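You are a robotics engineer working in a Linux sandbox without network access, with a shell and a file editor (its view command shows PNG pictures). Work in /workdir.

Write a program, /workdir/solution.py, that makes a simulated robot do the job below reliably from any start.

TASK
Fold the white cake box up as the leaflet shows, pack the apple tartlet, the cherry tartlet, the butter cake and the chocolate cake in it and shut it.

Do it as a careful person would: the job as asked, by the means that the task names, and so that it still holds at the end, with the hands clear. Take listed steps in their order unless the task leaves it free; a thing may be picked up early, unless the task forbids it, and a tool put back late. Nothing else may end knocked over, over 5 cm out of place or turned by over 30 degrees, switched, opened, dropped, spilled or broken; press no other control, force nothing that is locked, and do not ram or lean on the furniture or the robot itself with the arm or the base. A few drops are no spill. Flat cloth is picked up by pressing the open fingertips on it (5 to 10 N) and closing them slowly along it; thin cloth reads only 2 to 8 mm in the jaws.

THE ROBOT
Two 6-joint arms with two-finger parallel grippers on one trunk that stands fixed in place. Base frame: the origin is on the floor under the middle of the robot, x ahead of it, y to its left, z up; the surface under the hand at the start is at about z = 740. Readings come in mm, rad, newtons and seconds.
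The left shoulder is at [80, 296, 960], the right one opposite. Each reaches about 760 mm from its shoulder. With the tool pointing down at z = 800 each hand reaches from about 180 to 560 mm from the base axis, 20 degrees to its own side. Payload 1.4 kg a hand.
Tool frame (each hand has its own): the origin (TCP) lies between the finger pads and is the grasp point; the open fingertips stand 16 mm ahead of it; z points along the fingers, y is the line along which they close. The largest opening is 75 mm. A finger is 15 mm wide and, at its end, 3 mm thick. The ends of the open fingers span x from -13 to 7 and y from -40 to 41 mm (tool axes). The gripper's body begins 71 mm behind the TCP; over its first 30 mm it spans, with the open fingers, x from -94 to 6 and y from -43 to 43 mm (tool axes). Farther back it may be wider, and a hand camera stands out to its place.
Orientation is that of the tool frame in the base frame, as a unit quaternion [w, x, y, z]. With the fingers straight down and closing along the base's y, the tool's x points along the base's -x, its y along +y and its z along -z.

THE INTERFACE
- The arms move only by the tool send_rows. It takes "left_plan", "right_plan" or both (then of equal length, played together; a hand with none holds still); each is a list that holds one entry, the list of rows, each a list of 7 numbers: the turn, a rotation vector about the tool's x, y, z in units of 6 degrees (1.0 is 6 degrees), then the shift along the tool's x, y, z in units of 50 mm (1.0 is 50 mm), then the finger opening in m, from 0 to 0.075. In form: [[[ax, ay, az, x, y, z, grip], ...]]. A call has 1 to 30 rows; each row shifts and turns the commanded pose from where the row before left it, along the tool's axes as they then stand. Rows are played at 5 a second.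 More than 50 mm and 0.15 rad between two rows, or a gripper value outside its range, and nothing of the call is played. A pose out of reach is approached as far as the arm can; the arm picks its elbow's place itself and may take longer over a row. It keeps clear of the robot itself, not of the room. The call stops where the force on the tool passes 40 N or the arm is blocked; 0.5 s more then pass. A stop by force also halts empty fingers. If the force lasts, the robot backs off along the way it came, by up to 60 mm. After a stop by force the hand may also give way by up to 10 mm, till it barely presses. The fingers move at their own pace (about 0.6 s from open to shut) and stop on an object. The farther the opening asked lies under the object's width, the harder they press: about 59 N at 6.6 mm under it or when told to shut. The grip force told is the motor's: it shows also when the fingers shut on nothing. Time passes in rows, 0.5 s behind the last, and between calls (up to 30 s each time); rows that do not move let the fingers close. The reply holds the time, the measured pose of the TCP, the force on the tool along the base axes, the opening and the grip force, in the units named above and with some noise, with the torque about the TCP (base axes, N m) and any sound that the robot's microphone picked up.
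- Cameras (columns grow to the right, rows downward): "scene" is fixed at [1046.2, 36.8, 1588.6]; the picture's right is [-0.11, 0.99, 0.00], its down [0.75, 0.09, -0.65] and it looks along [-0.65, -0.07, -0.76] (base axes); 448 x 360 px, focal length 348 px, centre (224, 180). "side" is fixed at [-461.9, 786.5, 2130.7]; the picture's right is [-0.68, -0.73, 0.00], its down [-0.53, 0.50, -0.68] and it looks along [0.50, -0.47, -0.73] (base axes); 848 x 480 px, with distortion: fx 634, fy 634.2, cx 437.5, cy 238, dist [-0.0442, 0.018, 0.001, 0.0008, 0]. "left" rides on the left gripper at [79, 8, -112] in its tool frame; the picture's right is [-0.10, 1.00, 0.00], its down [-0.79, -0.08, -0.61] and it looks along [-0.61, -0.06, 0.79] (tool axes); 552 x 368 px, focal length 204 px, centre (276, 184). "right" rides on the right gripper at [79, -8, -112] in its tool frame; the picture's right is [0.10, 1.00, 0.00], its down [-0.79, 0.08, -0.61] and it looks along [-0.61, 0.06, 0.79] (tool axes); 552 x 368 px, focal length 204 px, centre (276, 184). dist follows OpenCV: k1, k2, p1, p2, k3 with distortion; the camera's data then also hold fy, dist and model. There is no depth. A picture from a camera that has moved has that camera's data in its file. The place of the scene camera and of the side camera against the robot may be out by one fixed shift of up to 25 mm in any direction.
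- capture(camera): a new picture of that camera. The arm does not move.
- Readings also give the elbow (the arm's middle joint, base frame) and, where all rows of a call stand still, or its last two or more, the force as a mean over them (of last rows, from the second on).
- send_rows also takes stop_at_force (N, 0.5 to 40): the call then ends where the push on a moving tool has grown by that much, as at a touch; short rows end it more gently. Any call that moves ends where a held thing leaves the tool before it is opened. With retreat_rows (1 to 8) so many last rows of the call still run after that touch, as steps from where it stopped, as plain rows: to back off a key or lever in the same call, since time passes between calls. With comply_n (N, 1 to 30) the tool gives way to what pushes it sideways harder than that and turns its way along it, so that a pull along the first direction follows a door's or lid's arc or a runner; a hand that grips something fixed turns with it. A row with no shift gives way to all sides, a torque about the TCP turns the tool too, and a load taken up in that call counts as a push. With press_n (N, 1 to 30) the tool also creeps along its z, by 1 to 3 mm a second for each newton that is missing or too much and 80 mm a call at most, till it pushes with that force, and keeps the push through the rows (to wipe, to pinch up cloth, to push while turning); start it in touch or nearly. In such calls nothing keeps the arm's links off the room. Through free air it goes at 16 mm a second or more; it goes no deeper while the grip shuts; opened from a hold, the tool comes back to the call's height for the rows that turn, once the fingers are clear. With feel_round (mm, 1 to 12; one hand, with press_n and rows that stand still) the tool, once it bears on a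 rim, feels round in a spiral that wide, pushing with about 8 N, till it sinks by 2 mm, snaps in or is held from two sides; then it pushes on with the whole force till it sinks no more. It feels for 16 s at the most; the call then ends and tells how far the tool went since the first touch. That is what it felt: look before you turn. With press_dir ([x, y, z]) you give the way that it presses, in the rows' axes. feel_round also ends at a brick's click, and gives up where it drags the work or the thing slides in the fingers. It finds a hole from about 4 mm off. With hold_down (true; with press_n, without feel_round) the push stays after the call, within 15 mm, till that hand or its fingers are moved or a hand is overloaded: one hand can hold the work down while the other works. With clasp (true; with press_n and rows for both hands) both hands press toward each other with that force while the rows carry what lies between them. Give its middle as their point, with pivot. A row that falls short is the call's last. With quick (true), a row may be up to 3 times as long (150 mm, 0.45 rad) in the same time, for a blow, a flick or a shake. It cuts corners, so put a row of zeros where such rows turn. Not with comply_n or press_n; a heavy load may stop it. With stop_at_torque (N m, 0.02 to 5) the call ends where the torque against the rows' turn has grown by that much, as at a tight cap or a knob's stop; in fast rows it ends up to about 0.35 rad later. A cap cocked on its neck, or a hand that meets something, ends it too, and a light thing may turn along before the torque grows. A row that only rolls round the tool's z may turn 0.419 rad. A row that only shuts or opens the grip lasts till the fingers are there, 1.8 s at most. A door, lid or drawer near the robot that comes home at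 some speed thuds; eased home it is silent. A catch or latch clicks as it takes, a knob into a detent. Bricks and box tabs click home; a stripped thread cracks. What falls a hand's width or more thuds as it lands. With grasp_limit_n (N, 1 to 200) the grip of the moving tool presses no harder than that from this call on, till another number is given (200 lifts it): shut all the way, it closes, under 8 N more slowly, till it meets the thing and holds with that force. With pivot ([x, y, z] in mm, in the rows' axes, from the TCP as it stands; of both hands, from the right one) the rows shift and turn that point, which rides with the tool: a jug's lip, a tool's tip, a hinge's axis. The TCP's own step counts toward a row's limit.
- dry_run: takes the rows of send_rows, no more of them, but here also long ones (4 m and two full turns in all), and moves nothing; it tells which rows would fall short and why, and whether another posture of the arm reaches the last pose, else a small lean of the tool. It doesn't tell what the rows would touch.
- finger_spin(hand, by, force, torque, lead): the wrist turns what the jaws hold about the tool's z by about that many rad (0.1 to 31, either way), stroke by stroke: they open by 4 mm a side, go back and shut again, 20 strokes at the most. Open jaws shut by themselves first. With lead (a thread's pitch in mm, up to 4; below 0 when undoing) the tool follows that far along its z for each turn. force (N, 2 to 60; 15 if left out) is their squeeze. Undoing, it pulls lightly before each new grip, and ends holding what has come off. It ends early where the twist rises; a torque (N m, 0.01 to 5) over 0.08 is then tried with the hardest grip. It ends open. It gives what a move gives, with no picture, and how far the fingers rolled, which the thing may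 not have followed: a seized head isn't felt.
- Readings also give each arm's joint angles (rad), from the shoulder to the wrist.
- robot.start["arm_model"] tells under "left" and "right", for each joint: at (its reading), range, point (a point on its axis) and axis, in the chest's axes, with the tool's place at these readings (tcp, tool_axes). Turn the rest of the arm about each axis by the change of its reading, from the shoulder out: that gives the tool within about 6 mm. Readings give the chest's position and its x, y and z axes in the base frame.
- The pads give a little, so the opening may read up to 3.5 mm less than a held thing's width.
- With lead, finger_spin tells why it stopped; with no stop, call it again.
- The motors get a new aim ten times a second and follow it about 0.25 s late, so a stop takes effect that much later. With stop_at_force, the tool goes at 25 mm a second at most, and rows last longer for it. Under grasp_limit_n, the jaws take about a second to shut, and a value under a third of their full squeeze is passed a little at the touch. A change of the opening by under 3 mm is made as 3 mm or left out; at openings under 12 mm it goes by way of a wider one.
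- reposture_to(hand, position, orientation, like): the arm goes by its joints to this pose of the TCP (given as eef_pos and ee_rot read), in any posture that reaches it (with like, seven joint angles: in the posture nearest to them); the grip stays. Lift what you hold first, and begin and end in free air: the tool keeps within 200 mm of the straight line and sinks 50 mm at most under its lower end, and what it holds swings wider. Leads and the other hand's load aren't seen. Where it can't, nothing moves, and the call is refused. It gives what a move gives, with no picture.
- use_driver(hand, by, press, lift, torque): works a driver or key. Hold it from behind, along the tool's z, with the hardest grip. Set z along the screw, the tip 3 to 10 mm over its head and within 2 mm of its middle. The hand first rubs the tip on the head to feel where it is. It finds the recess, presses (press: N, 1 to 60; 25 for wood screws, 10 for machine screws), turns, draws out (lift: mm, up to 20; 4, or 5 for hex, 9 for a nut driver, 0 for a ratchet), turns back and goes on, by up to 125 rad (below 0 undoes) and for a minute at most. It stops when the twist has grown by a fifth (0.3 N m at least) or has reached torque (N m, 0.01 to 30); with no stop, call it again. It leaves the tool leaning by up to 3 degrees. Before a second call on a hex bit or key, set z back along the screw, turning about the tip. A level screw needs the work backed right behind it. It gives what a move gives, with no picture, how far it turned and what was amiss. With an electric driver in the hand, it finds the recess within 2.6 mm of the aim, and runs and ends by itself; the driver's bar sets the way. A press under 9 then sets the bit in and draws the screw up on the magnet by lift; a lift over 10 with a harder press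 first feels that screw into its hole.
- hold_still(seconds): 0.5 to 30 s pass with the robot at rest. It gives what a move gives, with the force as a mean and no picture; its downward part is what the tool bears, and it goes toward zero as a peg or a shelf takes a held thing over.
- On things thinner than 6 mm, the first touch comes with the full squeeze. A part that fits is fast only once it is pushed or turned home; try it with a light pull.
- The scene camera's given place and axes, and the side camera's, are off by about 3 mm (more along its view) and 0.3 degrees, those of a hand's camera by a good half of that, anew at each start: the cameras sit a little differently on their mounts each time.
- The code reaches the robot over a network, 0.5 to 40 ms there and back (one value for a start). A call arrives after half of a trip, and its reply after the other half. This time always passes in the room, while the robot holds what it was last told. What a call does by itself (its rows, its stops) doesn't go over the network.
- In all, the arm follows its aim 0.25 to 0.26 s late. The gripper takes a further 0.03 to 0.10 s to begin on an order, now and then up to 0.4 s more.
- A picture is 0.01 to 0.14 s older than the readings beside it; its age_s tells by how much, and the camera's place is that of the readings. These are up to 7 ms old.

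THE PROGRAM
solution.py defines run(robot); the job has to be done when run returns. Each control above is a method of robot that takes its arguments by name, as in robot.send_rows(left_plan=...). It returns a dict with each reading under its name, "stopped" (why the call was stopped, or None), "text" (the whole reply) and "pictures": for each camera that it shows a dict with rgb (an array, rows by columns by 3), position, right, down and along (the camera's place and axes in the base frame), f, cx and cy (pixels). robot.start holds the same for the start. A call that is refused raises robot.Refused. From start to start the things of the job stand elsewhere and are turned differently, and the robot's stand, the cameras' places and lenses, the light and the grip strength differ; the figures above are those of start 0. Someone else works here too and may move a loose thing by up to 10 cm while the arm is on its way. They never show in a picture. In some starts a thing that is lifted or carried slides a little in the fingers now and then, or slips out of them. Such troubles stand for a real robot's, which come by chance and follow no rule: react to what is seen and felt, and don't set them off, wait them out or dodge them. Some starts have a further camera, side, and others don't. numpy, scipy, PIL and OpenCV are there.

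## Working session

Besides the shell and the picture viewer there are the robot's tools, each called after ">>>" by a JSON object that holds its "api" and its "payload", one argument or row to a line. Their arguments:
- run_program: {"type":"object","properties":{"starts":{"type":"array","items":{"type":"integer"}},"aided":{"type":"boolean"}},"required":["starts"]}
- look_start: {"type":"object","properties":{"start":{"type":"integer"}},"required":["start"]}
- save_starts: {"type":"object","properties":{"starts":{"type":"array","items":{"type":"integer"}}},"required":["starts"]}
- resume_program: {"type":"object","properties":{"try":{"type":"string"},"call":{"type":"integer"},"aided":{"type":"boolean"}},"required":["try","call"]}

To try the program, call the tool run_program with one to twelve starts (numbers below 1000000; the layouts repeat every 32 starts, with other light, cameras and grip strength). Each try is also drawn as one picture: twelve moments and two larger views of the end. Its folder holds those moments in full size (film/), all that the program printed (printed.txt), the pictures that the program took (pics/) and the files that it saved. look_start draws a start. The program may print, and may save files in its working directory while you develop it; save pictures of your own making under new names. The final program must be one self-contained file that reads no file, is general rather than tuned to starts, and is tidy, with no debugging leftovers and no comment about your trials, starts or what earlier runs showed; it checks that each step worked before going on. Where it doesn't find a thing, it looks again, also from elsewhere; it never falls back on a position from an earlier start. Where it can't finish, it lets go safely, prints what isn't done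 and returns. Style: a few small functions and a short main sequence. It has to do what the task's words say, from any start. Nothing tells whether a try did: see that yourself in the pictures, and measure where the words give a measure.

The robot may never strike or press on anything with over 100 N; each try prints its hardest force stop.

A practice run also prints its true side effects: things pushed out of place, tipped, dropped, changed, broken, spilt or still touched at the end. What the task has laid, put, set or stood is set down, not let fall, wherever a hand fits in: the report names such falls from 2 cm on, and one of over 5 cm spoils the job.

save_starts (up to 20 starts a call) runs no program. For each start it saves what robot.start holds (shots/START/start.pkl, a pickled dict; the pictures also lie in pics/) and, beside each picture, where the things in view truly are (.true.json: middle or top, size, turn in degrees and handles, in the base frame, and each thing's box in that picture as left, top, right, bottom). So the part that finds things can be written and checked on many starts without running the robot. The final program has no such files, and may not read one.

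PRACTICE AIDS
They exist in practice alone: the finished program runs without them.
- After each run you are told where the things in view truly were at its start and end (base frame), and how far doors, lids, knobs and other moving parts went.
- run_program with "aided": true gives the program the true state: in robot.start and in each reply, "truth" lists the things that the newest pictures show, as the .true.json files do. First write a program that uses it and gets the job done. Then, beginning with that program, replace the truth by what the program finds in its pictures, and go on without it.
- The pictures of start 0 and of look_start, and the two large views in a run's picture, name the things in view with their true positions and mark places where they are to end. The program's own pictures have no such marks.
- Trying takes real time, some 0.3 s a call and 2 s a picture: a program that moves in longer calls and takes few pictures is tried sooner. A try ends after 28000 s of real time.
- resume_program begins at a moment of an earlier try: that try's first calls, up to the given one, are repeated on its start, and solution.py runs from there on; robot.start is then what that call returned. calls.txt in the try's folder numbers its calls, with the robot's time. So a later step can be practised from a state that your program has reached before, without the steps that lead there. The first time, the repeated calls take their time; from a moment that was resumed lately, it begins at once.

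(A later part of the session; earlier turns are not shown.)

```bash
cd /workdir && cat src/d_vis.py src/e_rig.py
```

```text
def rim(outline, step=4.0):
    """Points along an outline, and its direction at each."""
    corners = np.c_[outline, np.zeros(len(outline))]
    sides = [(a, b, int(np.linalg.norm(b - a) / step)) for a, b in zip(corners, np.roll(corners, -1, 0))]
    return np.array([(a + (b - a) * (k + 0.5) / n, unit(b - a)) for a, b, n in sides for k in range(n)]).swapaxes(0, 1)


RIMS = {name: rim(panel[3]) for name, panel in PANELS.items()}
RIMS['floor'] = np.hstack([RIMS['floor'], *map(rim, SLOTS)])
CELL = 4.0
GRID = np.stack(np.meshgrid(np.arange(0, 1100, CELL), np.arange(-760, 760, CELL), [TABLE]), -1)[:, :, 0]


def blueness(rgb):
    return np.log((rgb[..., 2] + 8) / (rgb[..., 0] + 8))


def sample(image, uv, border=cv2.BORDER_REPLICATE):
    return cv2.remap(image, *np.moveaxis(uv, -1, 0).astype(np.float32), cv2.INTER_LINEAR, borderMode=border)


def grown(mask, by):
    """The mask grown by so many pixels, or shrunk if that is below 0."""
    disc = cv2.getStructuringElement(cv2.MORPH_ELLIPSE, (2 * abs(by) + 1,) * 2)
    return (cv2.dilate if by > 0 else cv2.erode)(mask.astype(np.uint8), disc) > 0


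def draw(shape, panels):
    """A mask of polygons, each given as rings in pixels."""
    mask = np.zeros(shape, np.uint8)
    for rings in panels:
        cv2.fillPoly(mask, [np.int32(8 * np.clip(ring, -2e4, 2e4)) for ring in rings], 1, shift=3)
    return mask


def faces(box, state):
    """Both faces and the middle of every panel, as rings of corners."""
    return [[apply(T, np.c_[ring, np.full(len(ring), z)]) for ring in [PANELS[name][3]] + SLOTS * (name == 'floor')]
            for name, T in panel_poses(box, state).items() for z in (-SKIN, 0, SKIN)]


class View:
    """A picture with its camera's pose, sorted by colour into the blue table and the white card."""

    def __init__(self, pic):
        self.pose = pose(pic['position'], square([pic['right'], pic['down'], pic['along']]).T)
        self.focus, self.centre = pic['f'], np.array([pic['cx'], pic['cy']]) - 0.5
        self.rgb = cv2.GaussianBlur(pic['rgb'].astype(np.float32), (0, 0), 0.7)
        self.shape, blue = self.rgb.shape[:2], blueness(self.rgb)
        self.tint = blue - np.median(np.r_[0.4, blue[(blue > 0.2) & (self.rgb[..., 2] > 70)]])
        self.table = (self.tint > -0.2) & (self.rgb[..., 2] > 60)
        self.card = (self.tint < -0.2) & (self.tint > -0.75) & (self.rgb.min(2) > 75)
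        self.evidence = 1.0 * self.card - self.table

    def pixels(self, points, camera=None):
        """Where points lie in the picture, for the camera's own pose or another."""
        d = apply(inv(self.pose if camera is None else camera), points)
        return self.focus * d[..., :2] / np.maximum(d[..., 2:], 5.0) + self.centre

    def at(self, layer, points=GRID):
        """A layer of the picture as seen at points in the room; 0 outside the picture."""
        return sample(layer.astype(np.float32), np.clip(self.pixels(points), -9, 9e3), cv2.BORDER_CONSTANT)

    def silhouette(self, box, state, camera=None):
        return draw(self.shape, [[self.pixels(ring, camera) for ring in rings] for rings in faces(box, state)])

    def belies(self, box, state, camera=None):
        """Whether the table shows where the box should be."""
        inside = grown(self.silhouette(box, state, camera), -4)
        return self.table[inside].sum() > 0.04 * self.card[inside].sum() + 60

    def telling(self, box, state, loose, camera):
        """How well a picture from that pose would show the loose panels move."""
        shapes = ([self.silhouette(box, {**state, name: state.get(name, 0) + by}, camera) for by in (-4, 4)] for name in loose)
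        return np.mean([np.sqrt(np.sum(a != b)) for a, b in shapes])

    def search(self, place, state, within):
        """The places within a distance of this one where the box's shape fits the picture best, the best first."""
        evidence, eye, found = self.at(self.evidence), self.pose[:3, 3], []
        cast = lambda P: (eye + (P - eye) * (eye[2] - TABLE) / np.maximum(eye[2] - P[:, 2:], 20))[:, :2]
        for yaw in range(-180, 180, 4):
            shape = draw((201, 201), [[(cast(ring) - place[:2]) / CELL + 100 for ring in rings] for rings in faces(on_table(*place[:2], yaw), state)[1::3]]) > 0
            inner, outer = shape & ~grown(shape, -6), grown(shape, 4) & ~shape
            fit = cv2.filter2D(evidence, -1, sum(k * part / (1 + part.sum()) for k, part in ((1, shape), (1, inner), (-2, outer))), borderType=cv2.BORDER_CONSTANT)
            fit -= 9 * (np.linalg.norm(GRID[..., :2] - place[:2], axis=-1) > within)
            found.append((fit.max(), *GRID.reshape(-1, 3)[fit.argmax(), :2], yaw))
        peaks = [f for k, f in enumerate(found) if f[0] >= max(found[(k + d) % len(found)][0] for d in range(-5, 6))]
        yield from (np.array(f[1:]) for f in sorted(peaks, reverse=True)[:2])

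    def cakes(self, around):
        """The warm-coloured discs of a cake's size near a point and at its height: how sure they are, how much green they have, and their places."""
        steps = np.arange(-80, 81) * 1.5
        grid = around + np.stack(np.meshgrid(steps, steps, [0]), -1)[:, :, 0]
        rgb = self.at(self.rgb, grid)
        slope = (cv2.Sobel(np.log(rgb + 12), -1, 1, 0) + 1j * cv2.Sobel(np.log(rgb + 12), -1, 0, 1)) ** 2
        edge, near = slope.sum(2) / (np.abs(slope).sum(2) + 0.3), steps[60:101] + 1j * steps[60:101, None]
        ring, disc = np.exp(2j * np.angle(near) - (np.abs(near) - 25) ** 2 / 4), np.abs(near) < 21
        over = lambda layer, kernel: cv2.filter2D(np.float32(layer), -1, kernel, borderType=cv2.BORDER_CONSTANT)
        fit = sum(over(part(edge), part(ring) / np.abs(ring).sum()) for part in (np.real, np.imag))
        warm, green = (over(layer, disc / disc.sum()) for layer in (rgb[..., 0] > 1.2 * rgb[..., 2], rgb[..., 1]))
        peaks = (fit > 0.36) & (warm > 0.6) & (fit == cv2.dilate(fit, np.ones((25, 25))))
        return list(zip(fit[peaks], green[peaks], grid[peaks]))

    def outline(self, camera, state):
        """The points of the panels' rims that lie on the box's silhouette: panel, places in it, outward directions in the picture."""
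        mask, found = 255 * self.silhouette(np.eye(4), state, camera), []
        for (name, T), face in itertools.product(panel_poses(np.eye(4), state).items(), (SKIN * Z, -SKIN * Z)):
            (P, along), C = RIMS[name], inv(T) @ camera
            uv, ahead, inward, behind = (self.pixels(P + face + d, C) for d in (0, along, np.cross(Z, along), -2 * face))
            out = (ahead - uv)[:, ::-1] * (1, -1) / (np.linalg.norm(ahead - uv, axis=1)[:, None] + 1e-9)
            out *= np.sign(np.sum(out * (uv - inward), 1))[:, None]
            ok = (apply(inv(C), P)[:, 2] > 30) & np.all((uv > 4) & (uv + 5 < self.shape[::-1]), 1) & (np.sum(out * (uv - behind), 1) >= 0)
            ok &= sample(mask, (uv + 2.2 * out)[None])[0] < 60
            if ok.any():
                found.append((name, P[ok] + face, out[ok]))
        return found

    def edges(self, uv, out, reach):
        """How far out from each point the best step from card to table lies, and whether there is one."""
        steps = np.arange(-reach - 3, reach + 3.01, 0.5)
        rgb = sample(self.rgb, uv[:, None] + out[:, None] * steps[:, None])
        inner, outer, slope = rgb[:, :-12], rgb[:, 12:], rgb[:, 5:-7, 0] - rgb[:, 7:-5, 0]
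        ok = (blueness(outer) - blueness(inner) > 0.15) & (inner[..., 0] > np.maximum(1.15 * outer[..., 0], 60))
        ok &= (outer[..., 2] > 0.25 * inner[..., 2]) & (inner[..., 2] > 0.75 * inner[..., 0])
        score = ok * slope * (1 - 0.5 * (steps[6:-6] / reach) ** 2)
        i, k = np.arange(len(uv)), np.clip(score.argmax(1), 1, score.shape[1] - 2)
        a, b, c = (slope[i, k + d] for d in (-1, 0, 1))
        return steps[6 + k] + np.clip(0.25 * (a - c) / np.minimum(a - 2 * b + c, -1e-3), -0.5, 0.5), score[i, k] > 6

    def fit(self, camera, cover, state, free, reaches):
        """Lay the model's outline on the picture's. Given are the camera's pose in the box's frame with its covariance, and
        the spreads of the angles to be measured. Returns the camera's nudge, its covariance, the new state and spreads, or None."""
        prior = np.diag(np.r_[np.zeros(6), 1 / np.square(list(free.values()))])
        prior[:6, :6] = np.linalg.inv(cover)
        guess = lambda x: (nudge(camera, x), {**state, **{name: state.get(name, 0) + by for name, by in zip(free, x[6:])}})

        def where(x):
            C, angles = guess(x)
            poses = panel_poses(inv(C), angles)
            return self.pixels(np.vstack([apply(poses[name], P) for name, P, _ in points]), np.eye(4))

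        x = np.zeros(len(prior))
        for reach in reaches:
            points = self.outline(*guess(x))
            if not points:
                return None
            out, uv, dx = np.vstack([p[2] for p in points]), where(x), 0 * x
            off, seen = self.edges(uv, out, reach)
            J = np.stack([np.sum((where(x + 0.05 * e) - uv) * out, 1) / 0.05 for e in np.eye(len(x))], 1)
            for k in range(8):
                weight = 0.5 * seen / (1 + ((off - J @ dx) / max(0.6, reach / (2 + k))) ** 2)
                H = (J.T * weight) @ J + prior
                dx = np.linalg.solve(H, (J.T * weight) @ off - prior @ x)
            x = x + dx
        good = np.sum(seen & (np.abs(off - J @ dx) < 1.2))
        self.stats = good, seen.sum(), len(seen)
        if good >= max(30, 0.7 * seen.sum(), 0.15 * len(seen)):
            cover = np.linalg.inv(H)
            return x[:6], cover[:6, :6], guess(x)[1], dict(zip(free, np.sqrt(np.diag(cover)[6:]).clip(1.2)))


def likeliest(views, box, state, loose):
    """The state with the loose panels at the angles that explain the pictures best. Panels that hang together are varied together."""
    worth = lambda s: sum(view.evidence[view.silhouette(box, s) > 0].sum() - 3 * sum(abs(s.get(n, 0) - state.get(n, 0)) for n in loose) for view in views)
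    best = state
    for names, step in [(pair, 10) for pair in zip(loose, loose[1:])] + [([name], 3) for name in loose]:
        best = max([best] + [{**best, **dict(zip(names, angles))} for angles in itertools.product(*(range(-40 * ('ear' in name), 111, step) for name in names))], key=worth)
    return best
NO_PUSH = np.zeros(3)
TOP = block(np.eye(4), (100, -2000, 600), (2000, 2000, TABLE))
AMPLE = 20.0
NEAR, FAR = (12, 8, 5, 3, 3), (24, 16, 10, 6, 4, 3)


class Rig:
    """Both arms, what is known of the box and of the things round it, and moves that keep clear of them."""

    def __init__(self, robot):
        self.robot = robot
        self.arms = [Arm(robot.start, name) for name in SIGN]
        self.place, self.angles, self.doubt = np.array([420.0, 0, 0]), {}, {}
        self.eyes = {arm: self.view(arm, robot.start) for arm in self.arms}
        self.table, self.tall, self.low = None, [], []
        self.cover = np.diag(np.r_[99, 99, 30, Arm.SPREAD, Arm.SPREAD] ** 2)
        self.holder, self.clicks, self.tries, self.lost = None, 0, 0, True
        self.random = np.random.default_rng(0)

    @property
    def box(self):
        return on_table(*self.place)

    def other(self, arm):
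        return self.arms[arm is self.arms[0]]

    def scene(self, without=(), box=None, **angles):
        """The box's panels as blocks, with some creases at other angles."""
        blocks = panel_blocks(self.box if box is None else box, {**self.angles, **angles})
        return blocks, blocks[[name not in without for name in BRICK_NAMES]]

    def margin(self, arm, q, width, scene, others=NO_LOAD, T=None):
        """How freely the arm stands at q, in mm; below 0 it cannot stand there."""
        fingers, hand, links, hull = arm.balls(q, width, T)
        things = [*STAND, *self.tall, *self.low]
        own = np.linalg.norm(hand[..., None, :3] - links[..., None, 4:, :3], axis=-1) - hand[..., 3:] - links[..., None, 4:, 3]
        return np.min([2.5 * arm.slack(q), room(hull[..., len(JAWS):, :], [TOP, *things, *scene[0]]) - 5, room(fingers, things) - 3,
                       4 * room(fingers, scene[1]), 4 * ((fingers[..., 2] - fingers[..., 3]).min(-1) - TABLE + 7),
                       own.min((-1, -2)) + 10, room(hull, STAND) - 10, apart(hull, others) - 15], 0)

    def body(self, arm, q=None):
        """The balls of an arm, both where it stands and where it is sent, or else at q."""
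        return arm.balls(np.array([arm.aim, arm.beyond] if q is None else q), 0)[3].reshape(-1, 4)

    def swept(self, option):
        """The balls of an option's arm at all its stations: where they are, and where they are sent to make their push."""
        arm, _, stations = option[:3]
        qs = arm.joints(np.array([station[0] for station in stations]))
        sent = [q + arm.give(q, station[3]) if station[3:] else q for q, station in zip(qs, stations)]
        return self.body(arm, np.array([qs, sent])).reshape(2, -1, 4)

    def ranked(self, options, others=NO_LOAD, least=0):
        """Those options (arm, cost, [(pose, opening, scene)], details) that have the least margin asked, with their scores, the best first.
        After failed tries the scores are partly drawn by lot, so that another way gets its turn."""
        options, groups = list(options), collections.defaultdict(list)
        margins = np.full(len(options), AMPLE)
        for k, (arm, _, stations, *_) in enumerate(options):
            for T, width, scene, *_ in stations[-1:] + stations[:-1]:
                groups[arm, width, id(scene)].append((k, T, scene))
        for (arm, width, _), group in groups.items():
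            if alive := [(k, T) for k, T, _ in group if margins[k] >= least]:
                ks, T = map(np.array, zip(*alive))
                q = arm.joints(T)
                margin = 2.5 * arm.slack(q)
                if (within := margin >= least).any():
                    margin[within] = self.margin(arm, q[within], width, group[0][2], others, T[within])
                np.minimum.at(margins, ks, margin)
        return sorted(((margin - option[1] - 4 * self.tries * self.random.random(), option) for margin, option in zip(margins, options) if margin >= least), key=lambda pair: -pair[0])

    def hear(self, reply):
        self.clicks += str(reply.get('heard')).count('click')
        for arm in self.arms:
            arm.hear(reply)

    def wait(self, seconds):
        self.hear(self.robot.hold_still(seconds=seconds))

    def play(self, plans, **options):
        """Run each arm in plans through its steps (joint angles, opening, push); tell whether all were played."""
        while all(plans.values()):
            sent, rows = {arm: [(arm.sent, arm.aim)] for arm in plans}, {arm: [] for arm in plans}
            for arm, steps in plans.items():
                for step in steps[:30]:
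                    rows[arm].append(arm.row(*step))
                    sent[arm].append((arm.sent, arm.aim))
            self.reply = self.robot.send_rows(**{arm.name + '_plan': [rows[arm]] for arm in plans}, **options)
            self.hear(self.reply)
            short = re.search(r'row (\d+).*short by ([\d.]+) mm', ' '.join(str(self.reply[key]) for key in self.reply if 'out of reach' in key))
            done = 30
            if self.reply['stopped']:
                log('STOP', self.reply['stopped'])
                for arm in plans:
                    arm.rebase()
                slid = re.search(r'row (\d+).*left the tool', self.reply['stopped'])
                if slid and len(arm.load):
                    arm.load = NO_LOAD
                    return False
                if not slid:
                    return False
                done = int(slid[1]) - 1
            elif short:
                log('SHORT', short[0])
                for arm in plans:
                    (before, arm.aim), (after, _) = sent[arm][int(short[1]) - 1:][:2]
                    step = gap(before, after)
                    arm.sent = nudge(before, step * max(0, 1 - float(short[2]) / (np.linalg.norm(step[:3]) + 0.1)))
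                return False
            plans = {arm: steps[done:] for arm, steps in plans.items()}
        return True

    def together(self, moves, **options):
        """Move each arm in moves through its (poses, openings, pushes)."""
        plans = {arm: list(zip(arm.joints(np.array(poses)), np.broadcast_to(arm.grip if grip is None else grip, len(poses)), np.broadcast_to(push, (len(poses), 3))))
                 for arm, (poses, grip, push) in moves.items()}
        if not self.play(plans, **options):
            raise Trouble('an arm was stopped')

    def move(self, arm, poses, grip=None, push=NO_PUSH, **options):
        self.together({arm: (poses, grip, push)}, **options)

    def go(self, arm, T, grip=None, push=NO_PUSH, step=15.0, **options):
        self.move(arm, line(arm.true(arm.aim), T, step), grip, push, **options)

    def route(self, arm, goal, width):
        """Joint angles along a free way to the goal: straight if possible, else by way of higher places."""
        scene, others, ends = self.scene(), self.body(self.other(arm)), np.array([arm.aim, goal])
        places, leeway = arm.true(ends)[:, :3, 3], np.minimum(self.margin(arm, ends, width, scene, others), 15) - 2

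        def leg(a, b):
            n = int(max(np.abs(b - a).max() / 0.12, np.abs(b - a)[:5].sum() / 0.16, np.abs(b - a)[:3].sum() / 0.075)) + 1
            return np.r_[np.linspace(a, b, n + 1)[1:], [b]]

        def via(q, reach):
            T = pose(self.random.normal([-0.2 * reach, 0, reach], reach / 3)) @ arm.true(q)
            return arm.joints(nudge(T, np.r_[0, 0, 0, self.random.normal(0, reach / 8, 3)]))

        for attempt in range(300):
            a, b = (via(q, self.random.uniform(40, 90 + attempt % 150 * 3)) for q in ends)
            stops = np.array([arm.aim, *([], [b], [a], [a, b])[min(attempt, 3)], goal])
            if arm.slack(stops[1:-1]).min(initial=9) > 3:
                qs = np.vstack([leg(*pair) for pair in zip(stops, stops[1:])])
                wanted = np.minimum((leeway + 0.2 * cdist(arm.true(qs)[:, :3, 3], places)).min(1), 2.5 * arm.slack(qs) - 0.1)
                if np.all(self.margin(arm, qs, width, scene, others) >= np.minimum(wanted, 35 if attempt < 150 else 10)):
                    return qs
        raise Trouble(f'no free way for the {arm.name} arm')

    def travel(self, arm, T, grip=None):
        grip = arm.grip if grip is None else grip
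        if not self.play({arm: [(q, grip, NO_PUSH) for q in self.route(arm, arm.joints(T), grip)]}):
            raise Trouble(f'the {arm.name} arm was stopped on its way')
        if arm.settle():
            log('RESYNC', arm.name, np.degrees(arm.q - arm.aim))
            self.play({arm: [(arm.aim, grip, NO_PUSH)] * 2})

    def park(self, arm):
        home = tool_at([270, -300 * SIGN[arm.name], TABLE + 190], DOWN)
        if np.abs(arm.joints(home) - arm.aim).max() > 0.05:
            self.travel(arm, home)

    def make_room(self, arm):
        """Park an arm; if the other is in its way, that one first."""
        try:
            self.park(arm)
        except Trouble:
            self.park(self.other(arm))
            self.park(arm)

    def clear(self):
        for arm in self.arms:
            self.make_room(arm)

    def view(self, arm, reply):
        """A view from a hand's camera, placed where that truly is."""
        view = View(reply['pictures'][arm.name]); self.last = view
        view.arm, view.mount, view.pic = arm, inv(arm.read) @ view.pose, reply['pictures'][arm.name]
        arm.errors[25:] = 0
        view.pose = nudge(arm.true() @ view.mount, arm.errors[19:25])
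        return view

    def snap(self, arm):
        reply = self.robot.capture(camera=arm.name)
        self.truth = reply.get('truth')
        return self.view(arm, reply)

    def expect(self, angles, doubt):
        """Take creases to stand at these angles, give or take so many degrees."""
        self.angles = {**self.angles, **angles}
        self.doubt.update(dict.fromkeys(angles, doubt))

    def match(self, view, place, drift, reaches):
        """Fit the box to a view, and learn from that where the box, its panels and the arm are. Tells whether it fitted."""
        arm, n, cover = view.arm, len(Arm.SPREAD), self.cover.copy()
        own = np.arange(n) + 3 + n * self.arms.index(arm)
        cover[own[25:]] = cover[:, own[25:]] = 0
        cover[own[25:], own[25:]] = Arm.SPREAD[25:] ** 2
        cover[:3, :3] += np.diag(np.square([drift[0], drift[0], drift[1]]))
        camera = lambda x: inv(on_table(*x[:3])) @ nudge(arm.true(x=x[own]) @ view.mount, x[own[19:25]])
        x = np.r_[place, self.arms[0].errors, self.arms[1].errors]
        C, J = camera(x), np.zeros((6, len(x)))
        for i in (0, 1, 2, *own):
            J[:, i] = gap(C, camera(x + 0.01 * (np.arange(len(x)) == i))) / 0.01
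        S = J @ cover @ J.T
        fit = view.fit(C, S, self.angles, self.doubt, reaches)
        record(self, view, C, S, self.doubt, fit)
        if not fit or view.belies(inv(nudge(C, fit[0])), fit[2], np.eye(4)):
            return False
        shift, spread, self.angles, self.doubt = fit
        K = cover @ J.T @ np.linalg.inv(S)
        x += K @ shift
        x += K @ gap(camera(x), nudge(C, shift))
        self.cover = cover - K @ (S - spread) @ K.T
        self.place, self.arms[0].errors, self.arms[1].errors = x[:3], x[3:3 + n], x[3 + n:]
        view.pose = self.box @ camera(x)
        return True

    def look(self, arm, drift=(0.5, 0.2)):
        """Check the box from where the hand is. It may have moved by about so many mm and degrees."""
        view = self.snap(arm)
        if not self.match(view, self.place, drift, NEAR) and view.belies(self.box, self.angles):
            raise Trouble('the box is not as expected')

    def search(self, arm, loose, earlier):
        """Find the box wherever it is in the hand's picture, and, with the earlier views, how its loose panels stand."""
        view, angles, known = self.snap(arm), self.angles, self.table is not None
        self.doubt.update({name: min(8, 3 * self.doubt[name]) if earlier else 8 for name in loose})
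        for place in itertools.chain([self.place] * known, view.search(self.place, angles, 170 if known else 400)):
            self.angles = likeliest([*earlier, view], on_table(*place), angles, loose)
            if self.match(view, place, (5, 2) if place is self.place else (60, 15), FAR):
                return view
        self.angles = angles
```

```bash
cd /workdir && cat src/f_find.py src/g_plan.py
```

```text
def viewing(rig, arm, target, distance, yaw):
    """Ways to look at a point from that far, with the hand turned by about yaw from the way to its base."""
    sight, scene = turn(Y, -14) @ Z, rig.scene()
    for lean, more, extra in itertools.product(range(0, 51, 10), (0, -20, 20), (0, 50, 100)):
        R = arm.leaning(target, lean, yaw + more)
        yield arm, lean / 5 + abs(more) / 10 + extra / 20, [(tool_at(target, R, HAND[0, :3] + (distance + extra) * sight), 75, scene)]


def face(rig, arm, target, distance, yaw=0):
    """Turn a hand's camera on a point of the table, if there is a way."""
    best = rig.ranked(viewing(rig, arm, np.r_[target[:2], TABLE], distance, yaw), rig.body(rig.other(arm)))
    if best:
        rig.travel(arm, best[0][1][2][0][0], 75)
    return bool(best)


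def sight(rig, arm, loose, earlier):
    """A view of the whole box. If the box is not found, the hand looks from other places."""
    for shift, yaw in (((0, 0), 0), ((0, 0), 40), ((0, 160), -20), ((0, -160), 20), ((120, 0), -40)):
        view = face(rig, arm, rig.place[:2] + shift, 320, yaw) and rig.search(arm, loose, earlier)
        if view:
            return view
    raise Trouble('the box is not to be seen')


def inspect(rig, *loose):
    """Measure panels from where they stand out best against the table, till the first of them is known well."""
    middle, options, views = apply(rig.box, [0, np.mean([np.mean(PANELS[name][3], 0)[1] for name in loose]) / 2, 0]), [], []
    for arm, x, y in itertools.product(rig.arms, (-90, 0, 90), (-90, 0, 90)):
        eye = rig.eyes[arm]
        for _, (_, _, ((T, *_),)) in rig.ranked(viewing(rig, arm, middle + (x, y, 0), 220, 0), least=5)[:1]:
            options.append((eye.telling(rig.box, rig.angles, loose, T @ eye.mount), arm, T))
    for _ in range(3):
        _, arm, T = max(options, key=lambda option: option[0])
        log('  inspect', arm.name, max(o[0] for o in options))
        rig.make_room(rig.other(arm))
        rig.travel(arm, T, 75)
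        views += filter(None, [rig.search(arm, loose, views)])
        if views and rig.doubt[loose[0]] < 2.5:
            return
        options = [option for option in options if np.linalg.norm((option[2] - T)[:, 3]) > 110] or options
    raise Trouble(f'the {loose[0]} is not to be seen')


def chart(rig, views):
    """Map the table and what stands on it: that is wherever no view shows the table or the box."""
    free = sum(view.at(grown(grown(view.table, -1), 1) | grown(view.silhouette(rig.box, rig.angles), 3)) for view in views) > 0.5
    outlines = lambda mask: [np.float32(CELL * ring[:, 0] + GRID[0, 0, :2]) for ring in cv2.findContours(np.uint8(mask), cv2.RETR_EXTERNAL, cv2.CHAIN_APPROX_SIMPLE)[0]]
    first = rig.table is None
    if first:
        rig.table = cv2.convexHull(max(outlines(grown(free, -4)), key=cv2.contourArea))[:, 0]
    taken = draw(free.shape, [[(rig.table - GRID[0, 0, :2]) / CELL]]) & ~free
    warm = sum(view.at((view.tint < -0.95) & (view.rgb[..., 0] > 70)) for view in views) > 0.5
    rig.low = []
    for ring in outlines(grown(grown(taken, -4), 4)):
        centre, size, yaw = cv2.minAreaRect(ring)
        if np.prod(size) < 5e4 and warm[draw(free.shape, [[(ring - GRID[0, 0, :2]) / CELL]]) > 0].mean() > 0.2:
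            rig.low.append(block(on_table(*centre, yaw), np.r_[size, 0] / -2 - (3, 3, 0), np.r_[size, 56] / 2 + (3, 3, 0)))
        elif first and np.prod(size) > 2e4:
            corners = cv2.approxPolyDP(ring, 12, True)[:, 0]
            walls = [block(on_table(*a, np.degrees(np.arctan2(*(b - a)[::-1]))), (0, -5, 0), (np.linalg.norm(b - a), 5, 300)) for a, b in zip(corners, np.roll(corners, -1, 0))]
            rig.tall += [wall for wall in walls if room(np.array([[350, y, TABLE, 0] for y in (-150, 0, 150)]), wall) < 450]


def survey(rig, loose=()):
    """Find the box and chart the table. The first time, more views also teach how the arms differ from their readings."""
    rig.clear()
    views, loose = [], () if rig.table is None else loose
    for arm in rig.arms:
        views.append(sight(rig, arm, loose, views))
        beside = (470, -320 * SIGN[arm.name])
        for target, distance, yaw in [(rig.place, 220, 55), (rig.place, 220, -55)] * (rig.table is None) + [(beside, 340, 0)]:
            if face(rig, arm, target, distance, yaw):
                views.append(rig.snap(arm))
                rig.match(views[-1], rig.place, (0.5, 0.2), FAR if rig.table is None else NEAR)
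        rig.park(arm)
        views.append(rig.snap(arm))
    chart(rig, views)
    rig.lost = False
    note_views(rig, views)


def spot_cakes(rig):
    """Look into the box and at the low things, if need be from more sides. Returns the cakes' tops: those on the left first, and there the lighter."""
    found, places = [], [np.r_[rig.place[:2], TABLE + 21]] + [np.r_[-b[:, 3] @ b[:, :2], TABLE + 26] for b in rig.low]
    for yaw in (0, 60, -60):
        for place in places:
            arm = rig.arms[int(place[1] > 0)]
            rig.make_room(rig.other(arm))
            if face(rig, arm, place, 250, yaw):
                found += rig.snap(arm).cakes(place); note_cake(rig, rig.last, place)
        cakes = []
        for sure, green, top in sorted(found, key=lambda cake: -cake[0]):
            if sure > 0.42 and all(np.linalg.norm(top - other) > 42 for *_, other in cakes):
                cakes.append((top[1] < rig.place[1], -green, top))
        log('cakes seen', *[(round(float(f[0]), 2), f[2][:2].round()) for f in found])
        if len(cakes) >= 4:
            return [top for *_, top in sorted(cakes[:4], key=lambda cake: cake[:2])]
    raise Trouble('not all four cakes are to be seen')




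STRADDLE = 34.0
KEEPS = 0.59  # The part of its greatest bend that a crease keeps.
DOUBLE = 'front', 'top', 'inner', 'right front ear', 'left front ear'


def facing(normal, along, lean, flip):
    """A tool orientation that closes along normal and points along the other direction, leaned round normal."""
    y = flip * unit(normal)
    z = turn(unit(normal), lean) @ unit(along - y * (y @ along))
    return np.c_[np.cross(y, z), y, z]


def first(ranking):
    return ranking[0][1] if ranking else None


def steer(rig, arm, rows, **options):
    """Play rows of a pose and a push, both in the box's frame, and perhaps an opening."""
    poses, pushes, *widths = zip(*rows)
    rig.move(arm, [rig.box @ T for T in poses], *widths, push=np.array(pushes) @ rig.box[:3, :3].T, **options)


def pressing(rig, spots, force, option):
    """Ways for the other hand's shut fingers to hold the box down at one of the spots, well away from what the option raises."""
    arm, blocks = rig.other(option[0]), np.unique(np.vstack([station[2][0] for station in option[2][::2]]), axis=0)
    wide, now = blocks.copy(), rig.scene()
    wide[np.abs(wide[:, 2, 2]) < 0.97, :, 4] += 7
    scene, places = (blocks, wide), apply(rig.box, np.c_[spots, np.full(len(spots), 3)])
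    turns = [(lean, arm.leaning(places.mean(0), lean, yaw, way)) for lean in (0, 20, 35) for way in (0, -35, 35, -70, 70)[:1 + lean] for yaw in range(-90, 91, 45)]
    leans, poses = map(np.array, zip(*((lean, tool_at(place + 5 * abs(R[2, 0]) * Z, R)) for place in places for lean, R in turns)))
    for lean, T, able in zip(leans, poses, np.minimum(force, arm.strength(arm.joints(poses), -Z))):
        if able > 0.75 * force:
            yield arm, lean / 20 + force - able, [(pose(45 * Z) @ T, 0, now), (pose(6 * Z) @ T, 0, scene, -able * Z)], inv(rig.box) @ T, able


def best_pair(rig, options, holds, least, misfit=lambda option, hold: 0):
    """The best option for one hand that leaves room for one of the holds of the other, and that hold."""
    best, top, known, swept = None, -np.inf, {}, {}
    for score, option in rig.ranked(options, least=least)[:16]:
        arm, own = option[0], rig.swept(option)
        if arm not in known:
            known[arm] = rig.ranked((hold for hold in holds(option) if hold[0] is not arm), least=least)
        for other, hold in known[arm]:
            bound, cost = min(score, other - option[1]) - misfit(option, hold), option[1] + hold[1] + misfit(option, hold)
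            if bound > top + 1:
                if id(hold) not in swept:
                    swept[id(hold)] = rig.swept(hold)
                balls, sent = swept[id(hold)]
                margin = apart(balls, own[0]) - 15
                if margin >= least and min(bound, margin - cost) > top and min(apart(sent, own[1]), room(sent, STAND)) > 18:
                    best, top = (option, hold), min(bound, margin - cost)
    return best


def let_go(rig):
    """Lift the hand that holds the box down."""
    arm, rig.holder = rig.holder, None
    if arm:
        rig.go(arm, arm.true(arm.aim))
        rig.go(arm, pose(45 * Z) @ arm.true(arm.aim))


def held_down(rig, what, ways, spots, force, wishes, states=(), crease=NO_PUSH):
    """Pick one of the ways to do a step, and let the other hand hold the box down at one of the spots.
    A push square to a crease would turn the box unless the hold is in line with it."""
    holds = functools.partial(pressing, rig, spots, force)
    misfit = lambda *pair: abs(np.subtract(*(apply(way[2][-1][0], TIP) for way in pair)) @ rig.box[:3, :3] @ crease) / 6
    option, (holder, _, _, G, force) = arrange(rig, what, lambda least: best_pair(rig, ways(), holds, least, misfit), wishes, states)
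    rig.make_room(option[0])
    rig.travel(holder, pose(45 * Z) @ rig.box @ G, 0)
    rig.look(holder)
    rig.holder = holder
    steer(rig, holder, [(pose(up * Z) @ G, NO_PUSH) for up in (35, 25, 16, 9, 4, 1, 0)] + [(G, -part * force * Z) for part in (0.1, 0.25, 0.45, 0.65, 0.85, 1)])
    return option


def pinching(rig, panel, spots, leans, states, now=None, width=STRADDLE):
    """Ways to pinch a panel and follow it through the states. Shutting the fingers twists it to the first of them."""
    now, words = now or rig.angles, panel.split()
    ahead, parts = abs(states[0].get(panel, 0) - now.get(panel, 0)), DOUBLE if panel == 'front' else [panel]
    mirror = [SIGN.get(words[0], 1), -1 if 'front' in words else 1, 1]
    picks = [states[k] for k in np.unique(np.linspace(0, len(states) - 1, 6).astype(int))]
    frames = [(panel_poses(rig.box, state)[panel], rig.scene(parts, **state)) for state in picks]
    now, scene = panel_poses(rig.box, now)[panel], rig.scene(parts, **now)
    square_on, width = np.cross(PANELS[panel][2], Z), width + 0.5 * ahead
    for spot, lean, flip in itertools.product(spots, leans, (1, -1)):
        spot = np.r_[spot, 0][:3] * mirror
        G = tool_at(spot, facing(Z, square_on, lean, flip))
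        T = tool_at(apply(now, spot), (frames[0][0] @ G)[:3, :3])
        stations = [(backed(T, by), width, scene) for by in (45, 0)] + [(P @ G, 3, scene) for P, scene in frames]
        for arm in rig.arms:
            yield arm, ahead / 8, stations, panel, G, states


def pinch(rig, grasp, look=True):
    """Come up to a panel, look where it is, and shut the fingers on it."""
    arm, _, stations, panel, G, states = grasp
    rig.travel(arm, *stations[0][:2])
    if look:
        rig.look(arm)
    spot = apply(panel_poses(rig.box, rig.angles)[panel] @ G, TIP)
    twisted = {**rig.angles, panel: max(rig.angles.get(panel, 0), states[0].get(panel, 0))}
    end = panel_poses(rig.box, twisted)[panel] @ G
    T = tool_at(spot, end[:3, :3])
    shut = line(T, end, 6)
    rig.move(arm, line(arm.true(arm.aim), backed(T, 35)) + line(backed(T, 35), T, 8))
    rig.move(arm, shut + shut[-1:] * 3, np.r_[np.linspace(arm.grip, 14, len(shut)), 0, 0, 0]); peek(rig, 'pinched', arm)
    if arm.width < 1:
        raise Trouble(f'missed the {panel}')
    rig.angles, arm.bite = twisted, inv(panel_poses(rig.box, twisted)[panel]) @ arm.true()


def follow(rig, grasp, *stops, push=NO_PUSH, helper=None):
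    """Take the pinched panel through the stops. A push given as a number is square to the lid."""
    states = sweep(rig.angles, *stops)
    frames = [panel_poses(rig.box, state) for state in states]
    push = np.array([push * F['lid'][:3, 2] for F in frames]) if np.isscalar(push) else push
    rig.together({way[0]: ([F[way[3]] @ way[4] for F in frames], None, force) for way, force in ((grasp, push), (helper, -0.5 * push - 2 * Z)) if way})
    rig.angles = states[-1]


def carried(rig, grasp):
    """Update the box's place and pitch from where the hand that pinches it has got to."""
    arm, _, _, panel, _, _ = grasp
    poses = panel_poses(rig.box, rig.angles)
    floor = arm.true() @ inv(arm.bite) @ inv(poses[panel]) @ poses['floor']
    yaw = np.degrees(np.arctan2(floor[1, 0], floor[0, 0]))
    rig.place = np.r_[(apply(floor, -74 * Y) + turn(Z, yaw) @ (74 * Y))[:2], rig.place[2] + wrap(yaw - rig.place[2])]
    pitched = {'pitch': np.degrees(np.arcsin(floor[2, 1]))} if rig.angles.get('pitch') else {}
    rig.angles = {name: a for name, a in rig.angles.items() if name not in MOVES} | pitched


def release(rig, arm, width=STRADDLE, **options):
    T = arm.true(arm.aim)
    rig.move(arm, [T] * 2 + line(T, backed(T, 45)), width, **options)


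PLACES = np.array(list(itertools.product(range(280, 561, 20), range(-200, 201, 25), range(-180, 180, 10))), float)


def stretched(places):
    """Places (x, y, yaw) as points that lie as far apart as the box has to move between them."""
    x, y, yaw = np.transpose(places)
    return np.c_[x, y, 130 * np.cos(np.radians(yaw)), 130 * np.sin(np.radians(yaw))]


def contour(state):
    """Points along the rims of all panels, as balls in the box's frame."""
    points = np.vstack([apply(T, RIMS[name][0][::3]) for name, T in panel_poses(np.eye(4), state).items()])
    return np.c_[points, np.zeros(len(points))]


def free(rig, places, least):
    """At which places the blank lies well on the table and clear of the things round it. Near its own place it may be as close to them as now."""
    balls, things, places = contour(rig.angles), [*STAND, *rig.tall, *rig.low], np.r_[[rig.place], places]
    gaps = np.array([min(room(moved(on_table(*place), balls), things), cv2.pointPolygonTest(rig.table, place[:2], True) - 45) for place in places])
    return (gaps > np.minimum(least, gaps[0] - 2 + 0.1 * cdist(stretched(places), stretched(places[:1]))[:, 0]))[1:]


def handles(rig):
    return [side for side in SIDES if rig.angles.get(side, 0) > 60]


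def way_to(rig, wishes, good):
    """A chain of free places back to the box's own from one that is good, sought near those wished for and their mirror images."""
    places = PLACES if handles(rig) else np.unique(PLACES * (1, 1, 0), axis=0) + (0, 0, rig.place[2])
    places = np.r_[[rig.place], places[free(rig, places, 12)]]
    points, wishes = stretched(places), stretched(wishes + [(x, -y, -180 - yaw) for x, y, yaw in wishes])
    far, before = dijkstra(KDTree(points).sparse_distance_matrix(KDTree(points), 42), indices=0, return_predecessors=True)
    order = np.argsort(0.15 * far + cdist(points, wishes, 'seuclidean', V=(1, 3, 1, 1)).min(1))
    try:
        for k in [k for k in order if 0 < far[k] < np.inf][:400]:
            rig.place = places[k]
            if good():
                return places[list(itertools.takewhile(bool, itertools.accumulate(before, lambda k, _: before[k], initial=k)))]
    finally:
        rig.place = places[0]
    raise Trouble('no good place for the box')


def shifted(rig, place):
    dx, dy = (inv(rig.box) @ on_table(*place))[:2, 3]
    return {'dx': dx, 'dy': dy, 'spin': wrap(place[2] - rig.place[2])}


def dragging(rig, states):
    """Ways to take a side along through the states and to let it go."""
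    for side in handles(rig):
        for arm, cost, stations, *rest in pinching(rig, side, [(116, y) for y in (-35, 0, 35)], range(-40, 41, 10), states):
            yield arm, cost, stations + [(backed(stations[-1][0], 35), *stations[-1][1:])], *rest


def drag(rig, grasp, goal):
    pinch(rig, grasp)
    follow(rig, grasp, shifted(rig, goal))
    carried(rig, grasp)
    release(rig, grasp[0])
    rig.look(grasp[0], (4, 2)); peek(rig, 'moved', grasp[0])


def sliding(rig, states):
    """Ways for the open fingertips to lie on the middle of the flat blank while it goes through the states."""
    ends, scene = [apply(panel_poses(rig.box, state)['floor'], [0, 40, SKIN]) for state in (states[0], states[-1])], rig.scene(PANELS)
    for arm, lean, yaw in itertools.product(rig.arms, (0, 10, 20, 30, 40), (0, -30, 30)):
        R = arm.leaning(ends[0], lean, yaw, yaw)
        yield arm, lean / 10, [(tool_at(end + (up + 5 * abs(R[2, 0])) * Z, R), 70, scene) for end in ends for up in (45, 0)]


def slide(rig, option, goal):
    arm, _, ((above, *_), (start, *_), (away, *_), (end, *_)) = option
    rig.travel(arm, above, 70)
    rig.look(arm)
    rig.go(arm, start, step=7)
    rig.move(arm, [start] * 4, push=np.outer((3, 6, 10, 14), -Z))
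    rig.go(arm, end, push=5 * unit((end - start)[:3, 3]) - 14 * Z, step=5); peek(rig, 'slid', arm)
    rig.go(arm, end)
    rig.go(arm, away)
    rig.place = goal
    sight(rig, arm, (), [])


def shift(rig, chain):
    """Move the box straight to the first place of the chain that it can be brought to. Returns the places before that."""
    ways, move = (dragging, drag) if handles(rig) else (sliding, slide)
    for n, goal in enumerate(chain):
        states = sweep(rig.angles, shifted(rig, goal))
        between = np.linspace(rig.place, np.r_[goal[:2], rig.place[2] + states[-1]['spin']], len(states))
        if (n + 1 == len(chain) or free(rig, between, 6).all()) and (way := first(rig.ranked(ways(rig, states)))):
            log('plan move', rig.place.round(), goal)
            rig.make_room(rig.other(way[0]))
            move(rig, way, goal)
            return chain[:n]
    raise Trouble('no way to move the box')


def arrange(rig, what, plan, wishes, states=()):
    """The plan for a step, after moving the box if there is none where it is now, or no room for the states that it goes through.
    A plan is asked for with the least margin that it must have."""
    swept = np.vstack([NO_LOAD] + [contour({**rig.angles, **state}) for state in states[::3]])
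    roomy = lambda least: room(moved(rig.box, swept[swept[:, 2] > 20]), [*STAND, *rig.tall]) > 10 + 2 * least
    for now, there in ((0, 2), (-2, 4), (-3, 6)):
        if found := roomy(now) and plan(now):
            log('plan', what, *[(o[0].name, round(o[1], 1)) for o in ([found] if isinstance(found[0], Arm) else found) if len(o) > 3])
            return found
        chain = way_to(rig, wishes, lambda: roomy(there) and plan(there))
        while len(chain):
            chain = shift(rig, chain)
    raise Trouble(f'no way to {what}')
```

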